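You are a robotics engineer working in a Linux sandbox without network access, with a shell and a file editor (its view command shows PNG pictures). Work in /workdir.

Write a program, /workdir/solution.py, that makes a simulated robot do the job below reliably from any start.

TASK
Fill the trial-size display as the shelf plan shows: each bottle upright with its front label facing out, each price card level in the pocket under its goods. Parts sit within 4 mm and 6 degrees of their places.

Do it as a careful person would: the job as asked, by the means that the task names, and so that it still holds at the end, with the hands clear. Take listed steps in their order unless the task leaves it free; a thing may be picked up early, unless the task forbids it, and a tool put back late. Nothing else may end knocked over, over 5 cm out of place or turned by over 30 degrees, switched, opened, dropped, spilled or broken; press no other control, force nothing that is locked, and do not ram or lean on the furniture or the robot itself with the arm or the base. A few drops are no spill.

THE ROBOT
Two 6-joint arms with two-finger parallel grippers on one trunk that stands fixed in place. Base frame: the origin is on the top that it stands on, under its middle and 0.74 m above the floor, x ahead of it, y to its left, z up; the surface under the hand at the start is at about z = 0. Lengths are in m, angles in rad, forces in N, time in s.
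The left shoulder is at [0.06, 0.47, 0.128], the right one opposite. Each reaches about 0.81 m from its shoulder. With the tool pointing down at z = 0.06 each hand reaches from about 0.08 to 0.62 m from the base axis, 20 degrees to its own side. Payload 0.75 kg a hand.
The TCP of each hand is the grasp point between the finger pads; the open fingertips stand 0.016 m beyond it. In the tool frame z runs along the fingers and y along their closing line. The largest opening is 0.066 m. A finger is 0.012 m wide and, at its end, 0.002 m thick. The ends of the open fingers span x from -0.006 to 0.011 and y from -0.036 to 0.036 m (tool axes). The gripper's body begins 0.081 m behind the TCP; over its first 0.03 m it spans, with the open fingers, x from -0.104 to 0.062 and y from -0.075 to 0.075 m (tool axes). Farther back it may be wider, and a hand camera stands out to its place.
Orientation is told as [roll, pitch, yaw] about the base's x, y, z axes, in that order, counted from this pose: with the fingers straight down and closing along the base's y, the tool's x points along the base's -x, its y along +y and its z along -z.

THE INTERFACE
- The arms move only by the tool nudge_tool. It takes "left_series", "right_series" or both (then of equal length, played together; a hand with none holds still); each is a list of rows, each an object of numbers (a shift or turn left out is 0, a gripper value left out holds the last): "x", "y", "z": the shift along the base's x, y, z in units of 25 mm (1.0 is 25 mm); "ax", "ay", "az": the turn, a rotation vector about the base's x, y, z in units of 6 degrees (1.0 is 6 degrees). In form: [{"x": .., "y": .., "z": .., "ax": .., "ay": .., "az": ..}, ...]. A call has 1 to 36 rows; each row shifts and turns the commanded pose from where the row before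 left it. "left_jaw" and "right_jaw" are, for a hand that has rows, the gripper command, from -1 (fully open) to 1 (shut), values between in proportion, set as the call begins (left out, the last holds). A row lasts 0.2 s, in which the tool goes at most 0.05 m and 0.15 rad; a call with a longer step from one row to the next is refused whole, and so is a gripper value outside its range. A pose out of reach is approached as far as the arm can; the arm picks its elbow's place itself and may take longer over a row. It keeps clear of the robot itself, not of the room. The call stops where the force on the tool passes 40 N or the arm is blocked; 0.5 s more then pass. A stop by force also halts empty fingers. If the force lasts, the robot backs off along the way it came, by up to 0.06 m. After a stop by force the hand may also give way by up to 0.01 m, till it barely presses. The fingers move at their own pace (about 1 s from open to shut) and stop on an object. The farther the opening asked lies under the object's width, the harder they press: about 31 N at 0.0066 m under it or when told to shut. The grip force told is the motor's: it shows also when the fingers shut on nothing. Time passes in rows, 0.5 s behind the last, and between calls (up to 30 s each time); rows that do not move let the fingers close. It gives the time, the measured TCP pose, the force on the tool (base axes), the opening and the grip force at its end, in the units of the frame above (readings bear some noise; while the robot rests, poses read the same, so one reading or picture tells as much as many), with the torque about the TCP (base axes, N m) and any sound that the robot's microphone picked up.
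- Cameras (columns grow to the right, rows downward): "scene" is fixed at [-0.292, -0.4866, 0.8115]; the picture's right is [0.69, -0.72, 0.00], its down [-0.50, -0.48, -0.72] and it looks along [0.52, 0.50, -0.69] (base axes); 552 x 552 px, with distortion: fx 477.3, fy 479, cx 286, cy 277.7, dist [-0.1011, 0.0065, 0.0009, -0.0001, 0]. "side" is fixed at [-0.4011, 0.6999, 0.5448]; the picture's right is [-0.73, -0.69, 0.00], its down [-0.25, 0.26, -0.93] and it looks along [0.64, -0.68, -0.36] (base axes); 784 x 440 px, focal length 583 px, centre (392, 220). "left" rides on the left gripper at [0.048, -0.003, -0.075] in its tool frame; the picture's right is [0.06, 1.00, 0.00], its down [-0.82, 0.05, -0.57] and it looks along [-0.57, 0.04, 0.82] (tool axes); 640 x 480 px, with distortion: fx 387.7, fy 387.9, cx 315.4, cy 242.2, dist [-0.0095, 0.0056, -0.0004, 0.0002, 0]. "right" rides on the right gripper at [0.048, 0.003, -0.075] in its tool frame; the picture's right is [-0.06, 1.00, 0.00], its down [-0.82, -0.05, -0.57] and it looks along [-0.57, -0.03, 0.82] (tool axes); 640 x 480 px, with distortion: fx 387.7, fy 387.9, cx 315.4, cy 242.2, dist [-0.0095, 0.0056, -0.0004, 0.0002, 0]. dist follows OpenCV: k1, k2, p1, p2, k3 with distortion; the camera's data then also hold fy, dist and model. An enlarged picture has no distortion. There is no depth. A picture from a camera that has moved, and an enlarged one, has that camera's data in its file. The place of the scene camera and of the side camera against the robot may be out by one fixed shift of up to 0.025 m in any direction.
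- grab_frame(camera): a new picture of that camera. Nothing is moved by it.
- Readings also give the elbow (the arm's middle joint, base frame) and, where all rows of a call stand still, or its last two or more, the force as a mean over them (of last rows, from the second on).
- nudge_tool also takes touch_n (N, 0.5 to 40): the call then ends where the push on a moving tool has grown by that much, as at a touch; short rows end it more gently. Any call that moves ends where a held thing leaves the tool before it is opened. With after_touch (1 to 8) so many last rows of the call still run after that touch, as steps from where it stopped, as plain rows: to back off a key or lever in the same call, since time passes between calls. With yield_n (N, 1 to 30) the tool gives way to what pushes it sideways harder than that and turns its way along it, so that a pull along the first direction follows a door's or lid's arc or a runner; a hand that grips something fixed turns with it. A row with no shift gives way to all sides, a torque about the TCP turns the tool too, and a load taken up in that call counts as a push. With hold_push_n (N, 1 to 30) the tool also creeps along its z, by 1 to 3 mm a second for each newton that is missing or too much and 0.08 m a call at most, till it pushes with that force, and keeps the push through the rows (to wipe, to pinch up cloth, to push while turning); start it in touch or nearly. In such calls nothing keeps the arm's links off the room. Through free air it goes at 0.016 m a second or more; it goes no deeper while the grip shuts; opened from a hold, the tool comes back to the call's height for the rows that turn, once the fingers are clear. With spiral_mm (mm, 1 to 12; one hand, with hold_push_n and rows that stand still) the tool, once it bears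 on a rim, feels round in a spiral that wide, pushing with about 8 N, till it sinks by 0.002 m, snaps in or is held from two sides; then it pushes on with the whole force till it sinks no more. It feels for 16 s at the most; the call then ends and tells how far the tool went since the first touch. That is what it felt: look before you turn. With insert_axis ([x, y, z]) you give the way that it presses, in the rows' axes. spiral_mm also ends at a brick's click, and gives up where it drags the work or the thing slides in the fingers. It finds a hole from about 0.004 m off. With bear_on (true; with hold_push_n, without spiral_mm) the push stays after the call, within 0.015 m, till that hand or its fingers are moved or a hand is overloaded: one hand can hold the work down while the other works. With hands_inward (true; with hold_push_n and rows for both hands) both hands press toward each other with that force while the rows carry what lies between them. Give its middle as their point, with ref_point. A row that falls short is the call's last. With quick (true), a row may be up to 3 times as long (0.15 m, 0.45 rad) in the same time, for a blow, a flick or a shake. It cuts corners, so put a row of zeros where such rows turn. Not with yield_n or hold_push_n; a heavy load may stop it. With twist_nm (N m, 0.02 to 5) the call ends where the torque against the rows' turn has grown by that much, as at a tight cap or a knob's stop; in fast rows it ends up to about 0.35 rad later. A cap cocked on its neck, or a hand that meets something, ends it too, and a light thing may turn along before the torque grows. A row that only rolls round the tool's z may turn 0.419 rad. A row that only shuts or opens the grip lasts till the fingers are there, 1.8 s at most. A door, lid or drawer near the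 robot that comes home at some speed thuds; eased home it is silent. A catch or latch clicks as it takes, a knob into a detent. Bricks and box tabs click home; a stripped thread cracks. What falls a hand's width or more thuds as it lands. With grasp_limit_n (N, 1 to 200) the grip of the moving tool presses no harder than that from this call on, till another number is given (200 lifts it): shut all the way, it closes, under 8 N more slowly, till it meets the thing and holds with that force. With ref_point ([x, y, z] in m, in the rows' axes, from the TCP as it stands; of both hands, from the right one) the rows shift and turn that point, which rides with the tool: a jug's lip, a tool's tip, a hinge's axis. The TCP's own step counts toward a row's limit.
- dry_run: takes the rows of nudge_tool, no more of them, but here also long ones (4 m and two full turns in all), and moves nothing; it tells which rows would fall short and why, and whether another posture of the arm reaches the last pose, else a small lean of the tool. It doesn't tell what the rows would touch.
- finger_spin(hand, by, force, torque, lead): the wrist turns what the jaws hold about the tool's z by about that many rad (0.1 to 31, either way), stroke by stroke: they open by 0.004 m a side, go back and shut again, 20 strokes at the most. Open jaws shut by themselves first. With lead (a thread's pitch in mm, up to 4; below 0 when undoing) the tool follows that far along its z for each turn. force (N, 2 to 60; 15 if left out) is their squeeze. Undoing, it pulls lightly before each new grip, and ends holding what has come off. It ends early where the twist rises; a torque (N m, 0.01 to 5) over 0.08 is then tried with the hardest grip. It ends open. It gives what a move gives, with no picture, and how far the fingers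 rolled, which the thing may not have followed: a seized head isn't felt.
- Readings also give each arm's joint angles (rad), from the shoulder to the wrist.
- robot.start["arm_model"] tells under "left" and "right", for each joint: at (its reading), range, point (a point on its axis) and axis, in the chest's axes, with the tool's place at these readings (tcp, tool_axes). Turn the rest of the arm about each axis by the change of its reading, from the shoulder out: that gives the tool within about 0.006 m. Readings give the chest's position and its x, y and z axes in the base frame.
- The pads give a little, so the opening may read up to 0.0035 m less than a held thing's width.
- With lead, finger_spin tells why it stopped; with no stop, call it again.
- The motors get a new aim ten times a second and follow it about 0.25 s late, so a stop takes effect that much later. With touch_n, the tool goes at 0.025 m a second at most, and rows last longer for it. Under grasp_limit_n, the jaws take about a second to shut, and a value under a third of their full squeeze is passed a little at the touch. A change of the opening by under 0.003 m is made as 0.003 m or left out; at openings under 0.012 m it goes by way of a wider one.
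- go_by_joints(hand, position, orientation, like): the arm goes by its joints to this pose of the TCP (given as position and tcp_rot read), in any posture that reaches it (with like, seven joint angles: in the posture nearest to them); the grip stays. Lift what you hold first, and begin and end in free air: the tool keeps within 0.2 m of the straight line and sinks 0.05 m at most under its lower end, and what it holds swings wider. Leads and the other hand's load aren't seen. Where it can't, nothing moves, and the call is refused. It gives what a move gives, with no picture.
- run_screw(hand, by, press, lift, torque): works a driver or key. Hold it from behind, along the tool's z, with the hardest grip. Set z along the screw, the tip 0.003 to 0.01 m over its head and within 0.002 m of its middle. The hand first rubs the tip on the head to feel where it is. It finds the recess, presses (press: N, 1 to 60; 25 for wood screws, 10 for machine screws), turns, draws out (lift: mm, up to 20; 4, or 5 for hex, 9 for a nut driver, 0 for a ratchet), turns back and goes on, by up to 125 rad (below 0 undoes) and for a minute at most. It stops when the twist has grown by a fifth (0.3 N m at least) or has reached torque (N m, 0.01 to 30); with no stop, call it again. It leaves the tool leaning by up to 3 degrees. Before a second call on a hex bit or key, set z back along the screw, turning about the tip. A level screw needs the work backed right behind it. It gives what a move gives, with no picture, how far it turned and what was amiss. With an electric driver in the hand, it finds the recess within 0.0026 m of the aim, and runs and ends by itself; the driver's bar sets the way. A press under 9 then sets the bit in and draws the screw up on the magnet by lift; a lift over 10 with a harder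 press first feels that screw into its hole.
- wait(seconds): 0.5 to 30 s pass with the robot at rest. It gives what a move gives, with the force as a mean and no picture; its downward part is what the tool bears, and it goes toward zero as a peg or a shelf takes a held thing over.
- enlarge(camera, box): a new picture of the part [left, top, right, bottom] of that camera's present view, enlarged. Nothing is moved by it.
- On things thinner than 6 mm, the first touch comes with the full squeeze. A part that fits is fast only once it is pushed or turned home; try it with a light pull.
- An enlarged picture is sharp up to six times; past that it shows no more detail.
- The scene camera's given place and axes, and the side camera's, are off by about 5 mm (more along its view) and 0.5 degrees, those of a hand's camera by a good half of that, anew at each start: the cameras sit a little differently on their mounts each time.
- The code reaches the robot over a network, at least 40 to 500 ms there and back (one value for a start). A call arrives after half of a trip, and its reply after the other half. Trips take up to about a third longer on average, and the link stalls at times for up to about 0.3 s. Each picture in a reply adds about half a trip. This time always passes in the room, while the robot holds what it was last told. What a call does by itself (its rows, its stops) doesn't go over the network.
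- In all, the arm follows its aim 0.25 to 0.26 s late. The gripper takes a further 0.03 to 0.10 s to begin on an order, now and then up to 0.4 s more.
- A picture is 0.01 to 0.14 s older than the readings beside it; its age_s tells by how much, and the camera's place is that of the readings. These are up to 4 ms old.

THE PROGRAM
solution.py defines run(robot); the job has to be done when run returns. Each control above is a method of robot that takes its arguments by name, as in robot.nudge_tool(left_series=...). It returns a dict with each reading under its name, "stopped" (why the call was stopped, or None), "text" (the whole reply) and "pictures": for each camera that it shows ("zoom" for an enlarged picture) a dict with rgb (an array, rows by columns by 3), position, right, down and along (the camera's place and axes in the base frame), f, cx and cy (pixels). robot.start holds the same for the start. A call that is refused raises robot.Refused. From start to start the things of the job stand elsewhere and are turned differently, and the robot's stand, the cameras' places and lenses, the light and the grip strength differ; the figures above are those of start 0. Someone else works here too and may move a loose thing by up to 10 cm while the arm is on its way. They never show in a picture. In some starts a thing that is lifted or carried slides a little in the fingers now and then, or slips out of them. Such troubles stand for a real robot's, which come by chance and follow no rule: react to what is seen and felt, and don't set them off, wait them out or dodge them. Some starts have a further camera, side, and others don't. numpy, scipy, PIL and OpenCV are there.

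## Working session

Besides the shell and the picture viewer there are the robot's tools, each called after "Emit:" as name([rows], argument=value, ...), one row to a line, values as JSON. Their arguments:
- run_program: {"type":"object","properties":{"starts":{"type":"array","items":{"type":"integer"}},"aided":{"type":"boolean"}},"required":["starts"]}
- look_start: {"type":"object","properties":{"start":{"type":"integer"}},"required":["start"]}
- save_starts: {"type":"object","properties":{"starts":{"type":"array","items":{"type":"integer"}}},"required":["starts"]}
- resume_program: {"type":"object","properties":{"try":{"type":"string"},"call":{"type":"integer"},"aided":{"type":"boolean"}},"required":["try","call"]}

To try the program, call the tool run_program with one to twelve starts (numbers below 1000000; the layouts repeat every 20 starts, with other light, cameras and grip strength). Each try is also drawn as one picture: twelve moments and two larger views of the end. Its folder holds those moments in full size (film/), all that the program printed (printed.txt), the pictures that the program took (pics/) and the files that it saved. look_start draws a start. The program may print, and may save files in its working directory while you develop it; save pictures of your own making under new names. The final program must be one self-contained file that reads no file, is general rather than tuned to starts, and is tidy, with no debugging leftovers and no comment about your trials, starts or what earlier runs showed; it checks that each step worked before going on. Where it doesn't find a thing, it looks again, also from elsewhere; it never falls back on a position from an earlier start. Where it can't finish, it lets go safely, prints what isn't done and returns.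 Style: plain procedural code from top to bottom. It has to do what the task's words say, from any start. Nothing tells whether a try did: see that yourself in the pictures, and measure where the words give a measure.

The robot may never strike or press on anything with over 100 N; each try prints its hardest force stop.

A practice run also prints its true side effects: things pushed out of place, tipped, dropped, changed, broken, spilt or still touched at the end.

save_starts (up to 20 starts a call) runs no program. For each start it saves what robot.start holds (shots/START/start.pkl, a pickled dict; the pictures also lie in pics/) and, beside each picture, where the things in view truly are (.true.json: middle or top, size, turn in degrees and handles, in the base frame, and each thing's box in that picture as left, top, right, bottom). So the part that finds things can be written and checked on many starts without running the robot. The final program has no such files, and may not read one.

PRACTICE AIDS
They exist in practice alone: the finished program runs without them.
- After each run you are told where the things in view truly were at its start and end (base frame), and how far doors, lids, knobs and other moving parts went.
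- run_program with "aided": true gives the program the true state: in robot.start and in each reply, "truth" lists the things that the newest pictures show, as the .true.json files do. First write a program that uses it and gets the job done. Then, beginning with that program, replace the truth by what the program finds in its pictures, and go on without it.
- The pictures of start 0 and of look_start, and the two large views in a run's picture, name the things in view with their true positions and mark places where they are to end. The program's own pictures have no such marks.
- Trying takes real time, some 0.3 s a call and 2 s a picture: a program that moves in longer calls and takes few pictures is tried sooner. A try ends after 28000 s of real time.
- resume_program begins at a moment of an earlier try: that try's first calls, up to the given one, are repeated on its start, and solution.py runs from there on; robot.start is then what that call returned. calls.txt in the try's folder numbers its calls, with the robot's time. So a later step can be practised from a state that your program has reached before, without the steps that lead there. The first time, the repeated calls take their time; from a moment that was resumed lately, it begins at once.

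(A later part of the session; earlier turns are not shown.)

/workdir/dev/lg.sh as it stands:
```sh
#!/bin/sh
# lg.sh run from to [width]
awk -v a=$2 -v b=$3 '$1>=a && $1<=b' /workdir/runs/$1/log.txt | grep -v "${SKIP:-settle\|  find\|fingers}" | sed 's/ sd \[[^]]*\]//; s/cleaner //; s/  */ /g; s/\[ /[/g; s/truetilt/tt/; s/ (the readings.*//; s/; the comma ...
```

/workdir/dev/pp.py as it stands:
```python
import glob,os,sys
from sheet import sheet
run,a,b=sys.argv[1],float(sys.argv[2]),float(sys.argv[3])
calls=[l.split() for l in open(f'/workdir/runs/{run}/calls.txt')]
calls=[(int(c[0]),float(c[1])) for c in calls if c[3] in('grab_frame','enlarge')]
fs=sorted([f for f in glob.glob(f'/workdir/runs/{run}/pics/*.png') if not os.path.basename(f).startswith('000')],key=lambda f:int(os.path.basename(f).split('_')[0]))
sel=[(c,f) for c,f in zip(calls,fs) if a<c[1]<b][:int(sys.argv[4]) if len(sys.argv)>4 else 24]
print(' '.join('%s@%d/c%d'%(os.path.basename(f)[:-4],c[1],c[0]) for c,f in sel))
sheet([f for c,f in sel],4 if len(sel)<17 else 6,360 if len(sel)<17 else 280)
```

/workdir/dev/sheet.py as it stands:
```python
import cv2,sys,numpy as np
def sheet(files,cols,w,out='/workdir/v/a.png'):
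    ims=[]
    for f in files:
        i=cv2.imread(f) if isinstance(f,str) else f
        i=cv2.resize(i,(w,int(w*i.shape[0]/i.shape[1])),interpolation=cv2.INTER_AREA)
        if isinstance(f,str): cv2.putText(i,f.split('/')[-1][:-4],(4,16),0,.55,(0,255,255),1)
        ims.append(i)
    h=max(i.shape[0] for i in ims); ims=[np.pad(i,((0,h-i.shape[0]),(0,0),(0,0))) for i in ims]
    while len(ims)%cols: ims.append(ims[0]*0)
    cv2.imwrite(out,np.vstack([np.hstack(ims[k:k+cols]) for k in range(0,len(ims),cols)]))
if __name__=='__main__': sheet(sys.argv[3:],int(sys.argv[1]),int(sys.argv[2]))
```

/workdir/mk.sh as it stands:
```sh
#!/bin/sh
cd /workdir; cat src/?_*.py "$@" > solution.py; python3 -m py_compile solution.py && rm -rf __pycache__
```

Emit:
run_program(starts=[277,257,237,217,265,245,271,268,276,262], aided=true)

```text
start 277: the program ran to its end; ended at 1828 s after 923 calls; force stops 0; side effects: none; picture: runs/045_start277/film.png
truly, at the start (base frame, m): trial floor cleaner bottle middle [0.145, -0.008, 0.073], turned -59.0 degrees; trial floor cleaner bottle middle [0.389, 0.417, 0.073], turned -126.0 degrees; trial floor cleaner price card middle [0.202, 0.134, 0.031], turned -90.0 degrees; trial disinfectant bottle middle [0.23, 0.439, 0.023], turned 151.0 degrees; trial disinfectant bottle middle [0.541, -0.087, 0.066], turned 97.0 degrees; trial disinfectant price card middle [0.202, 0.318, 0.031], turned -90.0 degrees; trial toilet cleaner bottle middle [0.37, -0.131, 0.075], turned -106.0 degrees; trial toilet cleaner bottle middle [0.307, 0.452, 0.075], turned 100.0 degrees; trial toilet cleaner price card middle [0.202, 0.042, 0.031], turned -90.0 degrees; trial bathroom cleaner bottle middle [0.278, -0.041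, 0.073], turned 103.0 degrees; trial bathroom cleaner bottle middle [0.499, 0.476, 0.073], turned -136.0 degrees; trial bathroom cleaner price card middle [0.202, 0.226, 0.031], turned -90.0 degrees; tester card middle [0.201, -0.51, 0.033], turned -90.0 degrees; tester leaflet middle [0.534, -0.51, 0.133], turned -90.0 degrees; orange spray cap middle [0.295, -0.33, 0.013], turned -90.0 degrees; purple spray cap middle [0.355, -0.33, 0.013], turned -90.0 degrees
truly, at the end (base frame, m): trial floor cleaner bottle middle [0.33, 0.315, 0.115], turned -90.0 degrees; trial floor cleaner bottle middle [0.398, 0.314, 0.145], turned -90.0 degrees; trial floor cleaner price card middle [0.28, 0.315, 0.038], turned -90.0 degrees; trial disinfectant bottle middle [0.398, 0.224, 0.138], turned -90.0 degrees; trial disinfectant bottle middle [0.329, 0.225, 0.108], turned -90.0 degrees; trial disinfectant price card middle [0.281, 0.225, 0.038], turned -90.0 degrees; trial toilet cleaner bottle middle [0.329, 0.135, 0.117], turned -90.0 degrees; trial toilet cleaner bottle middle [0.397, 0.135, 0.147], turned -90.0 degrees; trial toilet cleaner price card middle [0.281, 0.134, 0.038], turned -90.0 degrees; trial bathroom cleaner bottle middle [0.33, 0.044, 0.115], turned -91.0 degrees; trial bathroom cleaner bottle middle [0.397, 0.044, 0.145], turned -90.0 degrees; trial bathroom cleaner price card middle [0.281, 0.045, 0.038], turned -90.0 degrees; tester card middle [0.201, -0.51, 0.033], turned -90.0 degrees; green spray cap middle [0.235, -0.33, 0.013], turned -90.0 degrees; green scent cartridge middle [0.24, -0.7, 0.026], turned -90.0 degrees; sandal tester bottle middle [0.22, -0.255, 0.046], turned -82.0 degrees
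mem 350 cpu 175 pics 324 calls 923 time 1827.1

start 257: the program ran to its end; ended at 2146 s after 1058 calls; force stops 0; side effects: none; picture: runs/045_start257/film.png
truly, at the start (base frame, m): trial floor cleaner bottle middle [0.145, -0.008, 0.073], turned -59.0 degrees; trial floor cleaner bottle middle [0.389, 0.417, 0.073], turned -126.0 degrees; trial floor cleaner price card middle [0.202, 0.134, 0.031], turned -90.0 degrees; trial disinfectant bottle middle [0.23, 0.439, 0.023], turned 151.0 degrees; trial disinfectant bottle middle [0.541, -0.087, 0.066], turned 97.0 degrees; trial disinfectant price card middle [0.202, 0.318, 0.031], turned -90.0 degrees; trial toilet cleaner bottle middle [0.37, -0.131, 0.075], turned -106.0 degrees; trial toilet cleaner bottle middle [0.307, 0.452, 0.075], turned 100.0 degrees; trial toilet cleaner price card middle [0.202, 0.042, 0.031], turned -90.0 degrees; trial bathroom cleaner bottle middle [0.278, -0.041, 0.073], turned 103.0 degrees; trial bathroom cleaner bottle middle [0.499, 0.476, 0.073], turned -136.0 degrees; trial bathroom cleaner price card middle [0.202, 0.226, 0.031], turned -90.0 degrees; shelf plan middle [0.56, 0.184, 0.133], turned -95.0 degrees; tester leaflet middle [0.534, -0.51, 0.133], turned -90.0 degrees; orange spray cap middle [0.295, -0.33, 0.013], turned -90.0 degrees; purple spray cap middle [0.355, -0.33, 0.013], turned -90.0 degrees
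truly, at the end (base frame, m): trial floor cleaner bottle middle [0.329, 0.315, 0.115], turned -90.0 degrees; trial floor cleaner bottle middle [0.397, 0.315, 0.145], turned -91.0 degrees; trial floor cleaner price card middle [0.281, 0.315, 0.038], turned -90.0 degrees; trial disinfectant bottle middle [0.397, 0.224, 0.138], turned -91.0 degrees; trial disinfectant bottle middle [0.329, 0.224, 0.108], turned -90.0 degrees; trial disinfectant price card middle [0.281, 0.225, 0.038], turned -90.0 degrees; trial toilet cleaner bottle middle [0.329, 0.135, 0.117], turned -90.0 degrees; trial toilet cleaner bottle middle [0.397, 0.134, 0.147], turned -90.0 degrees; trial toilet cleaner price card middle [0.281, 0.134, 0.038], turned -90.0 degrees; trial bathroom cleaner bottle middle [0.329, 0.044, 0.115], turned -90.0 degrees; trial bathroom cleaner bottle middle [0.397, 0.045, 0.145], turned -89.0 degrees; trial bathroom cleaner price card middle [0.28, 0.045, 0.038], turned -90.0 degrees; tester card middle [0.201, -0.51, 0.033], turned -90.0 degrees; green spray cap middle [0.235, -0.33, 0.013], turned -90.0 degrees; sandal tester bottle middle [0.22, -0.255, 0.046], turned -82.0 degrees; orange spray cap middle [0.295, -0.33, 0.013], turned -90.0 degrees
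pick: the disinfectant bottle is not to be seen where it was
Recovering from a mishap with the disinfectant bottle.
mem 369 cpu 249 pics 365 calls 1058 time 2145.1

start 237: the program ran to its end; ended at 1854 s after 1055 calls; force stops 0; side effects: none; picture: runs/045_start237/film.png
truly, at the start (base frame, m): trial floor cleaner bottle middle [0.145, -0.008, 0.073], turned -59.0 degrees; trial floor cleaner bottle middle [0.389, 0.417, 0.073], turned -126.0 degrees; trial floor cleaner price card middle [0.202, 0.134, 0.031], turned -90.0 degrees; trial disinfectant bottle middle [0.23, 0.439, 0.023], turned 151.0 degrees; trial disinfectant bottle middle [0.541, -0.087, 0.066], turned 97.0 degrees; trial disinfectant price card middle [0.202, 0.318, 0.031], turned -90.0 degrees; trial toilet cleaner bottle middle [0.37, -0.131, 0.075], turned -106.0 degrees; trial toilet cleaner bottle middle [0.307, 0.452, 0.075], turned 100.0 degrees; trial toilet cleaner price card middle [0.202, 0.042, 0.031], turned -90.0 degrees; trial bathroom cleaner bottle middle [0.278, -0.041, 0.073], turned 103.0 degrees; trial bathroom cleaner bottle middle [0.499, 0.476, 0.073], turned -136.0 degrees; trial bathroom cleaner price card middle [0.202, 0.226, 0.031], turned -90.0 degrees; lavender tester bottle middle [0.3, -0.255, 0.046], turned -78.0 degrees; sandal tester bottle middle [0.22, -0.255, 0.046], turned -82.0 degrees; lime tester bottle middle [0.38, -0.255, 0.046], turned -110.0 degrees; shelf plan middle [0.56, 0.184, 0.133], turned -95.0 degrees
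truly, at the end (base frame, m): trial floor cleaner bottle middle [0.397, 0.314, 0.145], turned -90.0 degrees; trial floor cleaner bottle middle [0.33, 0.315, 0.115], turned -90.0 degrees; trial floor cleaner price card middle [0.281, 0.314, 0.038], turned -90.0 degrees; trial disinfectant bottle middle [0.396, 0.224, 0.138], turned -90.0 degrees; trial disinfectant bottle middle [0.328, 0.223, 0.108], turned -91.0 degrees; trial disinfectant price card middle [0.28, 0.225, 0.038], turned -90.0 degrees; trial toilet cleaner bottle middle [0.329, 0.135, 0.117], turned -90.0 degrees; trial toilet cleaner bottle middle [0.397, 0.134, 0.147], turned -91.0 degrees; trial toilet cleaner price card middle [0.28, 0.136, 0.038], turned -90.0 degrees; trial bathroom cleaner bottle middle [0.33, 0.044, 0.115], turned -90.0 degrees; trial bathroom cleaner bottle middle [0.396, 0.046, 0.145], turned -90.0 degrees; trial bathroom cleaner price card middle [0.281, 0.045, 0.038], turned -90.0 degrees; tester card middle [0.201, -0.51, 0.033], turned -90.0 degrees; green spray cap middle [0.235, -0.33, 0.013], turned -90.0 degrees; green scent cartridge middle [0.24, -0.7, 0.026], turned -90.0 degrees; sandal tester bottle middle [0.22, -0.255, 0.046], turned -82.0 degrees
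mem 356 cpu 179 pics 372 calls 1055 time 1853.6

start 217: the program ran to its end; ended at 1879 s after 957 calls; force stops 0; side effects: none; picture: runs/045_start217/film.png
truly, at the start (base frame, m): trial floor cleaner bottle middle [0.145, -0.008, 0.073], turned -59.0 degrees; trial floor cleaner bottle middle [0.389, 0.417, 0.073], turned -126.0 degrees; trial floor cleaner price card middle [0.202, 0.134, 0.031], turned -90.0 degrees; trial disinfectant bottle middle [0.23, 0.439, 0.023], turned 151.0 degrees; trial disinfectant bottle middle [0.541, -0.087, 0.066], turned 97.0 degrees; trial disinfectant price card middle [0.202, 0.318, 0.031], turned -90.0 degrees; trial toilet cleaner bottle middle [0.37, -0.131, 0.075], turned -106.0 degrees; trial toilet cleaner bottle middle [0.307, 0.452, 0.075], turned 100.0 degrees; trial toilet cleaner price card middle [0.202, 0.042, 0.031], turned -90.0 degrees; trial bathroom cleaner bottle middle [0.278, -0.041, 0.073], turned 103.0 degrees; trial bathroom cleaner bottle middle [0.499, 0.476, 0.073], turned -136.0 degrees; trial bathroom cleaner price card middle [0.202, 0.226, 0.031], turned -90.0 degrees; lavender tester bottle middle [0.3, -0.255, 0.046], turned -78.0 degrees; sandal tester bottle middle [0.22, -0.255, 0.046], turned -82.0 degrees; lime tester bottle middle [0.38, -0.255, 0.046], turned -110.0 degrees; shelf plan middle [0.56, 0.185, 0.133], turned -95.0 degrees
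truly, at the end (base frame, m): trial floor cleaner bottle middle [0.329, 0.315, 0.115], turned -90.0 degrees; trial floor cleaner bottle middle [0.397, 0.315, 0.145], turned -91.0 degrees; trial floor cleaner price card middle [0.28, 0.315, 0.038], turned -90.0 degrees; trial disinfectant bottle middle [0.398, 0.225, 0.138], turned -91.0 degrees; trial disinfectant bottle middle [0.329, 0.224, 0.108], turned -91.0 degrees; trial disinfectant price card middle [0.28, 0.225, 0.038], turned -90.0 degrees; trial toilet cleaner bottle middle [0.328, 0.135, 0.117], turned -90.0 degrees; trial toilet cleaner bottle middle [0.397, 0.134, 0.147], turned -90.0 degrees; trial toilet cleaner price card middle [0.28, 0.134, 0.038], turned -90.0 degrees; trial bathroom cleaner bottle middle [0.329, 0.044, 0.115], turned -90.0 degrees; trial bathroom cleaner bottle middle [0.397, 0.044, 0.145], turned -90.0 degrees; trial bathroom cleaner price card middle [0.281, 0.046, 0.038], turned -90.0 degrees; tester card middle [0.201, -0.51, 0.033], turned -90.0 degrees; green spray cap middle [0.235, -0.33, 0.013], turned -90.0 degrees; green scent cartridge middle [0.24, -0.7, 0.026], turned -90.0 degrees; sandal tester bottle middle [0.22, -0.255, 0.046], turned -82.0 degrees
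mem 351 cpu 178 pics 348 calls 957 time 1877.6

start 265: the program ran to its end; ended at 2537 s after 1071 calls; force stops 0; side effects: none; picture: runs/045_start265/film.png
truly, at the start (base frame, m): trial floor cleaner bottle middle [0.266, -0.212, 0.073], turned -68.0 degrees; trial floor cleaner bottle middle [0.382, 0.424, 0.073], turned -113.0 degrees; trial floor cleaner price card middle [0.202, 0.084, 0.031], turned -90.0 degrees; trial disinfectant bottle middle [0.223, 0.352, 0.023], turned 18.0 degrees; trial disinfectant bottle middle [0.481, -0.186, 0.066], turned 179.0 degrees; trial disinfectant price card middle [0.202, 0.268, 0.031], turned -90.0 degrees; trial toilet cleaner bottle middle [0.391, -0.091, 0.075], turned -109.0 degrees; trial toilet cleaner bottle middle [0.284, 0.387, 0.075], turned -91.0 degrees; trial toilet cleaner price card middle [0.202, -0.008, 0.031], turned -90.0 degrees; trial bathroom cleaner bottle middle [0.322, -0.11, 0.073], turned -6.0 degrees; trial bathroom cleaner bottle middle [0.47, 0.42, 0.073], turned -14.0 degrees; trial bathroom cleaner price card middle [0.202, 0.176, 0.031], turned -90.0 degrees; lime tester bottle middle [0.38, -0.305, 0.046], turned -110.0 degrees; lavender tester bottle middle [0.3, -0.305, 0.046], turned -78.0 degrees; shelf plan middle [0.571, 0.138, 0.133], turned -80.0 degrees; sandal tester bottle middle [0.22, -0.305, 0.046], turned -82.0 degrees
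truly, at the end (base frame, m): trial floor cleaner bottle middle [0.33, 0.265, 0.115], turned -90.0 degrees; trial floor cleaner bottle middle [0.398, 0.265, 0.145], turned -90.0 degrees; trial floor cleaner price card middle [0.28, 0.265, 0.038], turned -90.0 degrees; trial disinfectant bottle middle [0.398, 0.175, 0.138], turned -90.0 degrees; trial disinfectant bottle middle [0.327, 0.174, 0.108], turned -90.0 degrees; trial disinfectant price card middle [0.281, 0.175, 0.038], turned -90.0 degrees; trial toilet cleaner bottle middle [0.33, 0.086, 0.117], turned -90.0 degrees; trial toilet cleaner bottle middle [0.398, 0.085, 0.147], turned -91.0 degrees; trial toilet cleaner price card middle [0.28, 0.086, 0.038], turned -90.0 degrees; trial bathroom cleaner bottle middle [0.398, -0.004, 0.145], turned -90.0 degrees; trial bathroom cleaner bottle middle [0.328, -0.005, 0.115], turned -89.0 degrees; trial bathroom cleaner price card middle [0.28, -0.005, 0.038], turned -89.0 degrees; tester card middle [0.201, -0.56, 0.033], turned -90.0 degrees; green spray cap middle [0.235, -0.38, 0.013], turned -90.0 degrees; sandal tester bottle middle [0.22, -0.305, 0.046], turned -82.0 degrees; orange spray cap middle [0.295, -0.38, 0.013], turned -90.0 degrees
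mem 382 cpu 283 pics 340 calls 1071 time 2534.7

start 245: the program ran to its end; ended at 2059 s after 1103 calls; force stops 0; side effects: none; picture: runs/045_start245/film.png
truly, at the start (base frame, m): trial floor cleaner bottle middle [0.266, -0.212, 0.073], turned -68.0 degrees; trial floor cleaner bottle middle [0.382, 0.424, 0.073], turned -113.0 degrees; trial floor cleaner price card middle [0.202, 0.084, 0.031], turned -90.0 degrees; trial disinfectant bottle middle [0.223, 0.352, 0.023], turned 18.0 degrees; trial disinfectant bottle middle [0.481, -0.186, 0.066], turned 179.0 degrees; trial disinfectant price card middle [0.202, 0.268, 0.031], turned -90.0 degrees; trial toilet cleaner bottle middle [0.391, -0.091, 0.075], turned -109.0 degrees; trial toilet cleaner bottle middle [0.284, 0.387, 0.075], turned -91.0 degrees; trial toilet cleaner price card middle [0.202, -0.008, 0.031], turned -90.0 degrees; trial bathroom cleaner bottle middle [0.322, -0.11, 0.073], turned -6.0 degrees; trial bathroom cleaner bottle middle [0.47, 0.42, 0.073], turned -14.0 degrees; trial bathroom cleaner price card middle [0.202, 0.176, 0.031], turned -90.0 degrees; lime tester bottle middle [0.38, -0.305, 0.046], turned -110.0 degrees; lavender tester bottle middle [0.3, -0.305, 0.046], turned -78.0 degrees; shelf plan middle [0.571, 0.138, 0.133], turned -80.0 degrees; sandal tester bottle middle [0.22, -0.305, 0.046], turned -82.0 degrees
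truly, at the end (base frame, m): trial floor cleaner bottle middle [0.328, 0.265, 0.115], turned -90.0 degrees; trial floor cleaner bottle middle [0.398, 0.264, 0.145], turned -91.0 degrees; trial floor cleaner price card middle [0.28, 0.264, 0.038], turned -90.0 degrees; trial disinfectant bottle middle [0.397, 0.175, 0.138], turned -91.0 degrees; trial disinfectant bottle middle [0.328, 0.174, 0.108], turned -90.0 degrees; trial disinfectant price card middle [0.281, 0.174, 0.038], turned -90.0 degrees; trial toilet cleaner bottle middle [0.33, 0.086, 0.117], turned -89.0 degrees; trial toilet cleaner bottle middle [0.397, 0.084, 0.147], turned -91.0 degrees; trial toilet cleaner price card middle [0.28, 0.085, 0.038], turned -90.0 degrees; trial bathroom cleaner bottle middle [0.398, -0.004, 0.145], turned -90.0 degrees; trial bathroom cleaner bottle middle [0.33, -0.005, 0.115], turned -90.0 degrees; trial bathroom cleaner price card middle [0.281, -0.005, 0.038], turned -90.0 degrees; tester card middle [0.201, -0.56, 0.033], turned -90.0 degrees; green spray cap middle [0.235, -0.38, 0.013], turned -90.0 degrees; sandal tester bottle middle [0.22, -0.305, 0.046], turned -82.0 degrees; orange spray cap middle [0.295, -0.38, 0.013], turned -90.0 degrees
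mem 360 cpu 221 pics 382 calls 1103 time 2058.2

start 271: the program ran to its end; ended at 2058 s after 1184 calls; force stops 0; side effects: none; picture: runs/045_start271/film.png
truly, at the start (base frame, m): trial floor cleaner bottle middle [0.202, -0.206, 0.073], turned 9.0 degrees; trial floor cleaner bottle middle [0.373, 0.388, 0.073], turned 95.0 degrees; trial floor cleaner price card middle [0.202, 0.034, 0.031], turned -90.0 degrees; trial disinfectant bottle middle [0.252, 0.301, 0.066], turned 174.0 degrees; trial disinfectant bottle middle [0.484, -0.207, 0.066], turned 176.0 degrees; trial disinfectant price card middle [0.202, 0.218, 0.031], turned -90.0 degrees; trial toilet cleaner bottle middle [0.373, -0.21, 0.075], turned -104.0 degrees; trial toilet cleaner bottle middle [0.308, 0.388, 0.075], turned -74.0 degrees; trial toilet cleaner price card middle [0.202, -0.058, 0.031], turned -90.0 degrees; trial bathroom cleaner bottle middle [0.294, -0.218, 0.073], turned 85.0 degrees; trial bathroom cleaner bottle middle [0.499, 0.389, 0.073], turned -121.0 degrees; trial bathroom cleaner price card middle [0.202, 0.126, 0.031], turned -90.0 degrees; lavender tester bottle middle [0.3, -0.355, 0.046], turned -78.0 degrees; shelf plan middle [0.565, 0.08, 0.133], turned -90.0 degrees; lime tester bottle middle [0.38, -0.355, 0.046], turned -110.0 degrees; sandal tester bottle middle [0.22, -0.355, 0.046], turned -82.0 degrees
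truly, at the end (base frame, m): trial floor cleaner bottle middle [0.329, 0.215, 0.115], turned -90.0 degrees; trial floor cleaner bottle middle [0.397, 0.214, 0.145], turned -91.0 degrees; trial floor cleaner price card middle [0.281, 0.215, 0.038], turned -90.0 degrees; trial disinfectant bottle middle [0.397, 0.125, 0.138], turned -90.0 degrees; trial disinfectant bottle middle [0.327, 0.125, 0.108], turned -90.0 degrees; trial disinfectant price card middle [0.28, 0.125, 0.038], turned -90.0 degrees; trial toilet cleaner bottle middle [0.329, 0.035, 0.117], turned -90.0 degrees; trial toilet cleaner bottle middle [0.397, 0.035, 0.147], turned -90.0 degrees; trial toilet cleaner price card middle [0.28, 0.035, 0.038], turned -90.0 degrees; trial bathroom cleaner bottle middle [0.397, -0.056, 0.145], turned -90.0 degrees; trial bathroom cleaner bottle middle [0.329, -0.054, 0.115], turned -90.0 degrees; trial bathroom cleaner price card middle [0.281, -0.055, 0.038], turned -90.0 degrees; tester card middle [0.201, -0.61, 0.033], turned -90.0 degrees; sandal tester bottle middle [0.22, -0.355, 0.046], turned -82.0 degrees; green spray cap middle [0.235, -0.43, 0.013], turned -90.0 degrees; orange spray cap middle [0.295, -0.43, 0.013], turned -90.0 degrees
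pick: toppled
Recovering from a mishap with the toilet cleaner bottle.
pick: toppled
Recovering from a mishap with the bathroom cleaner bottle.
mem 369 cpu 193 pics 396 calls 1184 time 2057.9

start 268: the program ran to its end; ended at 2893 s after 1379 calls; force stops 0; side effects: none; picture: runs/045_start268/film.png
truly, at the start (base frame, m): trial floor cleaner bottle middle [0.195, -0.219, 0.073], turned -56.0 degrees; trial floor cleaner bottle middle [0.385, 0.378, 0.073], turned 62.0 degrees; trial floor cleaner price card middle [0.202, 0.034, 0.031], turned -90.0 degrees; trial disinfectant bottle middle [0.235, 0.371, 0.066], turned 23.0 degrees; trial disinfectant bottle middle [0.515, -0.199, 0.066], turned -128.0 degrees; trial disinfectant price card middle [0.202, 0.218, 0.031], turned -90.0 degrees; trial toilet cleaner bottle middle [0.365, -0.191, 0.075], turned -109.0 degrees; trial toilet cleaner bottle middle [0.31, 0.336, 0.075], turned -70.0 degrees; trial toilet cleaner price card middle [0.202, -0.058, 0.031], turned -90.0 degrees; trial bathroom cleaner bottle middle [0.276, -0.232, 0.073], turned 95.0 degrees; trial bathroom cleaner bottle middle [0.569, 0.342, 0.073], turned -123.0 degrees; trial bathroom cleaner price card middle [0.202, 0.126, 0.031], turned -90.0 degrees; lime tester bottle middle [0.38, -0.355, 0.046], turned -110.0 degrees; lavender tester bottle middle [0.3, -0.355, 0.046], turned -78.0 degrees; sandal tester bottle middle [0.22, -0.355, 0.046], turned -82.0 degrees; shelf plan middle [0.578, 0.077, 0.133], turned -89.0 degrees
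truly, at the end (base frame, m): trial floor cleaner bottle middle [0.328, 0.215, 0.115], turned -90.0 degrees; trial floor cleaner bottle middle [0.398, 0.214, 0.145], turned -90.0 degrees; trial floor cleaner price card middle [0.281, 0.214, 0.038], turned -90.0 degrees; trial disinfectant bottle middle [0.398, 0.125, 0.138], turned -90.0 degrees; trial disinfectant bottle middle [0.33, 0.124, 0.108], turned -91.0 degrees; trial disinfectant price card middle [0.28, 0.126, 0.038], turned -90.0 degrees; trial toilet cleaner bottle middle [0.328, 0.035, 0.117], turned -91.0 degrees; trial toilet cleaner bottle middle [0.398, 0.035, 0.147], turned -90.0 degrees; trial toilet cleaner price card middle [0.281, 0.035, 0.038], turned -90.0 degrees; trial bathroom cleaner bottle middle [0.397, -0.054, 0.145], turned -91.0 degrees; trial bathroom cleaner bottle middle [0.329, -0.055, 0.115], turned -90.0 degrees; trial bathroom cleaner price card middle [0.281, -0.055, 0.038], turned -90.0 degrees; tester card middle [0.201, -0.61, 0.033], turned -90.0 degrees; sandal tester bottle middle [0.22, -0.355, 0.046], turned -82.0 degrees; green spray cap middle [0.235, -0.43, 0.013], turned -90.0 degrees; orange spray cap middle [0.295, -0.43, 0.013], turned -90.0 degrees
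pick: toppled
Recovering from a mishap with the disinfectant bottle.
pick: the right arm stopped: stopped in row 8 (right hand): the held thing left the tool; the commanded pose is now 
Recovering from a mishap with the disinfectant bottle.
deliver: the right arm stopped: stopped in row 6 (right hand): the held thing left the tool; the commanded pose is now 
Recovering from a mishap with the toilet cleaner bottle.
pick: out of the left arm's reach
Recovering from a mishap with the toilet cleaner bottle.
pick: toppled
Recovering from a mishap with the bathroom cleaner bottle.
pick: the left arm stopped: stopped in row 8 (left hand): the held thing left the tool; the commanded pose is now th
Recovering from a mishap with the toilet cleaner bottle.
mem 401 cpu 247 pics 464 calls 1379 time 2891.6

start 276: the program ran to its end; ended at 2317 s after 1320 calls; force stops 0; side effects: none; picture: runs/045_start276/film.png
truly, at the start (base frame, m): trial floor cleaner bottle middle [0.127, -0.253, 0.073], turned -41.0 degrees; trial floor cleaner bottle middle [0.38, 0.245, 0.073], turned 75.0 degrees; trial floor cleaner price card middle [0.202, -0.066, 0.031], turned -90.0 degrees; trial disinfectant bottle middle [0.109, 0.161, 0.066], turned 42.0 degrees; trial disinfectant bottle middle [0.522, -0.294, 0.066], turned -156.0 degrees; trial disinfectant price card middle [0.202, 0.118, 0.031], turned -90.0 degrees; trial toilet cleaner bottle middle [0.369, -0.278, 0.075], turned -136.0 degrees; trial toilet cleaner bottle middle [0.295, 0.231, 0.075], turned 33.0 degrees; trial toilet cleaner price card middle [0.202, -0.158, 0.031], turned -90.0 degrees; trial bathroom cleaner bottle middle [0.256, -0.305, 0.073], turned 45.0 degrees; trial bathroom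 cleaner bottle middle [0.502, 0.28, 0.073], turned -136.0 degrees; trial bathroom cleaner price card middle [0.202, 0.026, 0.031], turned -90.0 degrees; lavender tester bottle middle [0.3, -0.455, 0.046], turned -78.0 degrees; sandal tester bottle middle [0.22, -0.455, 0.046], turned -82.0 degrees; lime tester bottle middle [0.38, -0.455, 0.046], turned -110.0 degrees; orange spray cap middle [0.295, -0.53, 0.013], turned -90.0 degrees
truly, at the end (base frame, m): trial floor cleaner bottle middle [0.329, 0.116, 0.115], turned -89.0 degrees; trial floor cleaner bottle middle [0.396, 0.114, 0.145], turned -90.0 degrees; trial floor cleaner price card middle [0.28, 0.116, 0.038], turned -90.0 degrees; trial disinfectant bottle middle [0.397, 0.024, 0.138], turned -90.0 degrees; trial disinfectant bottle middle [0.328, 0.025, 0.108], turned -89.0 degrees; trial disinfectant price card middle [0.28, 0.024, 0.038], turned -90.0 degrees; trial toilet cleaner bottle middle [0.398, -0.064, 0.147], turned -89.0 degrees; trial toilet cleaner bottle middle [0.329, -0.064, 0.117], turned -90.0 degrees; trial toilet cleaner price card middle [0.28, -0.065, 0.038], turned -90.0 degrees; trial bathroom cleaner bottle middle [0.397, -0.155, 0.145], turned -90.0 degrees; trial bathroom cleaner bottle middle [0.33, -0.154, 0.115], turned -90.0 degrees; trial bathroom cleaner price card middle [0.28, -0.156, 0.038], turned -90.0 degrees; sandal tester bottle middle [0.22, -0.455, 0.046], turned -82.0 degrees; green spray cap middle [0.235, -0.53, 0.013], turned -90.0 degrees; lavender tester bottle middle [0.3, -0.455, 0.046], turned -78.0 degrees; orange spray cap middle [0.295, -0.53, 0.013], turned -90.0 degrees
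pick: toppled
Recovering from a mishap with the disinfectant bottle.
pick: toppled
Recovering from a mishap with the bathroom cleaner bottle.
mem 430 cpu 282 pics 452 calls 1320 time 2316.6

start 262: the program ran to its end; ended at 1956 s after 1180 calls; force stops 0; side effects: none; picture: runs/045_start262/film.png
truly, at the start (base frame, m): trial floor cleaner bottle middle [0.118, -0.145, 0.073], turned -69.0 degrees; trial floor cleaner bottle middle [0.384, 0.3, 0.073], turned -73.0 degrees; trial floor cleaner price card middle [0.202, -0.016, 0.031], turned -90.0 degrees; trial disinfectant bottle middle [0.122, 0.198, 0.066], turned 71.0 degrees; trial disinfectant bottle middle [0.525, -0.259, 0.066], turned -158.0 degrees; trial disinfectant price card middle [0.202, 0.168, 0.031], turned -90.0 degrees; trial toilet cleaner bottle middle [0.369, -0.256, 0.075], turned 44.0 degrees; trial toilet cleaner bottle middle [0.28, 0.309, 0.075], turned -96.0 degrees; trial toilet cleaner price card middle [0.202, -0.108, 0.031], turned -90.0 degrees; trial bathroom cleaner bottle middle [0.21, -0.196, 0.073], turned 78.0 degrees; trial bathroom cleaner bottle middle [0.466, 0.288, 0.073], turned -96.0 degrees; trial bathroom cleaner price card middle [0.202, 0.076, 0.031], turned -90.0 degrees; lavender tester bottle middle [0.3, -0.405, 0.046], turned -78.0 degrees; lime tester bottle middle [0.38, -0.405, 0.046], turned -110.0 degrees; sandal tester bottle middle [0.22, -0.405, 0.046], turned -82.0 degrees; shelf plan middle [0.59, 0.03, 0.133], turned -86.0 degrees
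truly, at the end (base frame, m): trial floor cleaner bottle middle [0.329, 0.165, 0.115], turned -90.0 degrees; trial floor cleaner bottle middle [0.397, 0.164, 0.145], turned -90.0 degrees; trial floor cleaner price card middle [0.281, 0.165, 0.038], turned -90.0 degrees; trial disinfectant bottle middle [0.397, 0.076, 0.138], turned -90.0 degrees; trial disinfectant bottle middle [0.328, 0.076, 0.108], turned -90.0 degrees; trial disinfectant price card middle [0.28, 0.074, 0.038], turned -90.0 degrees; trial toilet cleaner bottle middle [0.397, -0.015, 0.147], turned -90.0 degrees; trial toilet cleaner bottle middle [0.329, -0.016, 0.117], turned -90.0 degrees; trial toilet cleaner price card middle [0.28, -0.015, 0.038], turned -90.0 degrees; trial bathroom cleaner bottle middle [0.397, -0.106, 0.145], turned -90.0 degrees; trial bathroom cleaner bottle middle [0.329, -0.106, 0.115], turned -89.0 degrees; trial bathroom cleaner price card middle [0.281, -0.104, 0.038], turned -90.0 degrees; sandal tester bottle middle [0.22, -0.405, 0.046], turned -82.0 degrees; green spray cap middle [0.235, -0.48, 0.013], turned -90.0 degrees; lavender tester bottle middle [0.3, -0.405, 0.046], turned -78.0 degrees; tester card middle [0.201, -0.66, 0.033], turned -90.0 degrees
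pick: toppled
Recovering from a mishap with the floor cleaner bottle.
pick: toppled
Recovering from a mishap with the toilet cleaner bottle.
pick: the right hand meets something
Recovering from a mishap with the toilet cleaner bottle.
mem 366 cpu 167 pics 400 calls 1180 time 1956.1
```

```bash
cd /workdir && ./mk.sh && t=$(grep "meets something" runs/045_start262/log.txt | cut -d' ' -f1); echo $t; SKIP="  find" dev/lg.sh 045_start262 $((t-75)) $((t+110)) 230; cd dev; python3 pp.py 045_start262 $((t-25)) $((t+25)) 12
```

```text
995
920 held1 bathroom bottle im167-170 score 0.97 q 0.72 col 0.48 front 2.5 at [404. -115.3 76.3] 0 tilt 0 | err [-1. -0.4 1.2] yaw 0 tt 0 moved [-0.1 -0.2 -0.3 -0. 0.1 -0. ] ri95/150 sc123/157 le133/179 si109/143
920 to go [0.6 0.8 5.1 0.2 -0. 0. ]
925 held1 bathroom bottle im171-174 score 0.97 q 0.72 col 0.49 front 2.1 at [402.4 -116.8 72.3] 0 tilt 0 | err [-0.5 0.2 1.3] yaw 0 tt 0 moved [-0.7 0.2 0.4 -0.1 0.1 0.1] ri94/149 sc121/157 le129/176 si110/142
925 to go [-1.1 -0.7 1.1 0.1 0. 0.2]
927 fingers 46.0 -> 46.2 0.1
934 fingers 66.0 -> 66.1 0.1
936 locate bathroom bottle im175-178 score 0.98 q 0.76 col 0.43 front 2.6 at [402.5 -116.7 72. ] 0 tilt 0 | err [-1.1 0.2 1. ] yaw 0 tt 0 moved [0.1 0.1 0.8 0.2 0.3 0.3] ri80/120 sc141/175 le138/184 si128/156
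957 watch fl 0.84/0.1 fl 0.83/0.1 to 0.82/0.1 to 0.83/0.3 ba 0.84/0.1 di 0.75/0.4
957 CARRY call 545 toilet bottle right cost 10.4 thick 22 [437.1 -237.4 18.1] -> [403.4 -26.1 71.2] az -180 pitch -68 cpu 0.4
959 fingers 66.0 -> 66.1 0.2
973 settle 1 [-5.8 3.3 -5.5 -0.3 0.5 0.3] [-0.8 1. -0.2 0.2 -0.1 0.1] [0.6, 1.8, -1.3]
975 locate toilet bottle im183-186 score 0.96 q 0.58 col 0.48 front 2.3 at [438.1 -238.2 18.5] 163 tilt 91 | err [1.4 -0.9 0.8] yaw -0 tt 91 moved [0.9 -0.9 0.3 -2.7 0.2 -0.2] ri113/190 sc96/137 le27/55 si35/77
978 fingers 35.0 -> 35.0 0.0
980 settle 1 [-12.8 2.4 27.8 2.8 -0.1 0.3] [-1. -1.3 -0.9 -0. 0.1 -0.1] [-0.9, -2.3, -0.7]
993 settle 6 [-1. -1.3 21.1 -0. 0.1 -0.1] [1.6 1.8 4.3 1. -0.6 -0.5] [0.8, -1.7, 22.4]
995 PRINT pick: the right hand meets something
995 PRINT Recovering from a mishap with the toilet bottle.
1014 AGAIN toilet bottle
1014 locate toilet bottle im187-190 score 0.87 q 0.56 col 0.41 front 0.8 at [437.4 -236.6 18.3] 163 tilt 91 | err [0.4 0. 1.1] yaw 0 tt 91 moved [-0.7 1.6 -0.2 1.5 -0.1 0.6] sc98/165 ri61/109 le33/62 si44/77
1017 watch fl 0.72/0.6 fl 0.83/0.1 to 0.87/0.1 to 0.90/0.4 ba 0.89/0.2 ba 0.84/0.2 di 0.75/0.4 di 0.86/0.2
1017 CARRY call 579 toilet bottle right cost 11.3 thick 22 [437.4 -236.6 18.3] -> [403.4 -26.1 71.2] az 0 pitch 82 cpu 0.6
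1020 fingers 66.0 -> 66.1 0.0
1032 settle 1 [0.5 0.9 -5. -0.7 0.5 0. ] [-0.1 0.1 1.1 0.1 -0. 0. ] [4.0, 5.6, 1.2]
1034 locate toilet bottle im195-198 score 0.87 q 0.50 col 0.49 front 1.4 at [439.6 -241. 17. ] 163 tilt 91 | err [2.8 -3.8 -0.9] yaw -0 tt 91 moved [2.2 -4.4 -1.3 -2.1 0. -0.5] ri19/53 sc86/122 le26/59 si34/88
1037 fingers 35.0 -> 35.0 0.0
1040 settle 1 [-13.2 4.9 33.8 2.3 0.5 0.6] [-1.2 -0.2 -0.7 -0.1 0.2 0.4] [1.4, 1.4, 0.0]
1042 settle 1 [-1.2 -0.2 21.3 -0.1 0.2 0.4] [-0.5 -0.6 0.6 0.1 -0.1 0. ] [1.0, 1.8, -0.6]
1046 settle 2 [-0.5 -0.6 3.6 0.1 -0.1 0. ] [0.2 0.3 0.2 0.1 -0.2 -0.2] [1.1, 1.9, -0.7]
1047 fingers 0.0 -> 22.4 29.1
1054 held44 toilet bottle im199-201 score 1.01 q 0.69 col 0.48 front 0.4 at [436.4 -241.2 165.7] 162 tilt 91 | err [-1. 0.1 2.3] yaw 0 tt 90 moved [-2. 0.2 2.9 0.6 -0.1 -0.9] ri27/42 sc87/115 si25/38
1054 to go [33.1 -215. 94.5 -118.8 18.8 116.6]
1073 settle 0 [0.1 1.1 0.2 -0.1 0.1 -0. ] [0.1 1.1 0.2 -0.1 0.1 -0. ] [0.3, 1.2, -1.4]
1085 held44 toilet bottle im202-205 score 1.04 q 0.65 col 0.48 front 2.7 at [403.1 -23.8 99.4] -1 tilt 1 | err [-1. -0.2 0.4] yaw -1 tt 0 moved [0.2 1.6 -0. 0.5 0.4 -0.6] ri23/40 sc78/108 le96/154 si81/116
1085 to go [-0.3 2.4 28.2 0.4 0.6 -0.6]
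1085 settle 0 [1.2 1.4 0.3 0.4 0.6 -0.6] [1.2 1.4 0.3 0.4 0.6 -0.6] None
1099 settle 4 [1.2 1.4 22.3 0.4 0.6 -0.6] [0.3 -0. -0.4 -0.1 -0.1 0.1] [0.3, 0.8, -1.6]
1101 held44 toilet bottle im206-209 score 0.96 q 0.60 col 0.44 front 2.5 at [403.7 -26.6 76.9] 0 tilt 0 | err [-0.6 -0. 0.9] yaw 0 tt 1 moved [-0.3 -0.1 0.1 -0.2 -0.2 0.2] ri23/40 sc69/105 le82/147 si69/103
1101 to go [0.3 -0.5 5.7 -0.3 -0.3 0.3]
600_right@974/c551 601_zoom@974/c552 603_zoom@975/c554 604_zoom@975/c555 617_zoom@1011/c568 619_right@1012/c570 621_left@1013/c572 622_zoom@1014/c573 623_zoom@1014/c574 625_right@1015/c576 627_left@1017/c578 628_zoom@1017/c579
```

View /workdir/v/a.png

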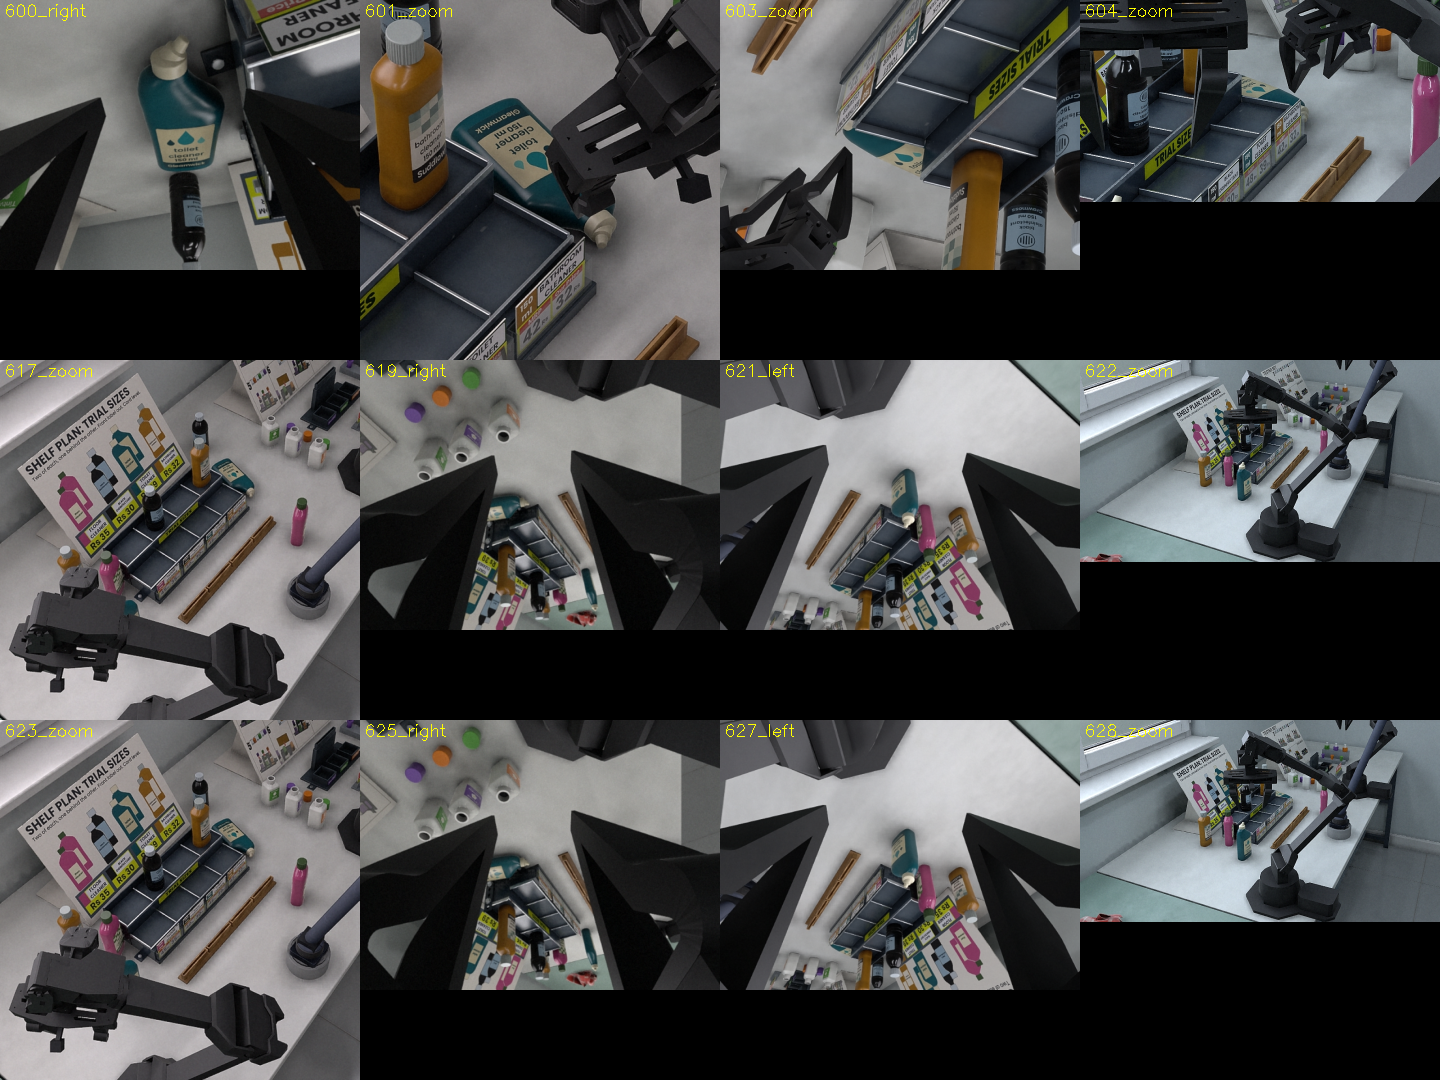

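```bash
cd /workdir && ./mk.sh && cp solution.py solution_v5.py && rm -rf src_v5 && cp -r src src_v5 && awk 'length>140' solution.py | wc -l && grep -c -E "DBG|FAULT|truth|pickle" solution.py; ls runs | sed 's/.*start//' | sort -n | uniq | awk '$1>=280' | tr '\n' ' '
```

```text
0
0
```

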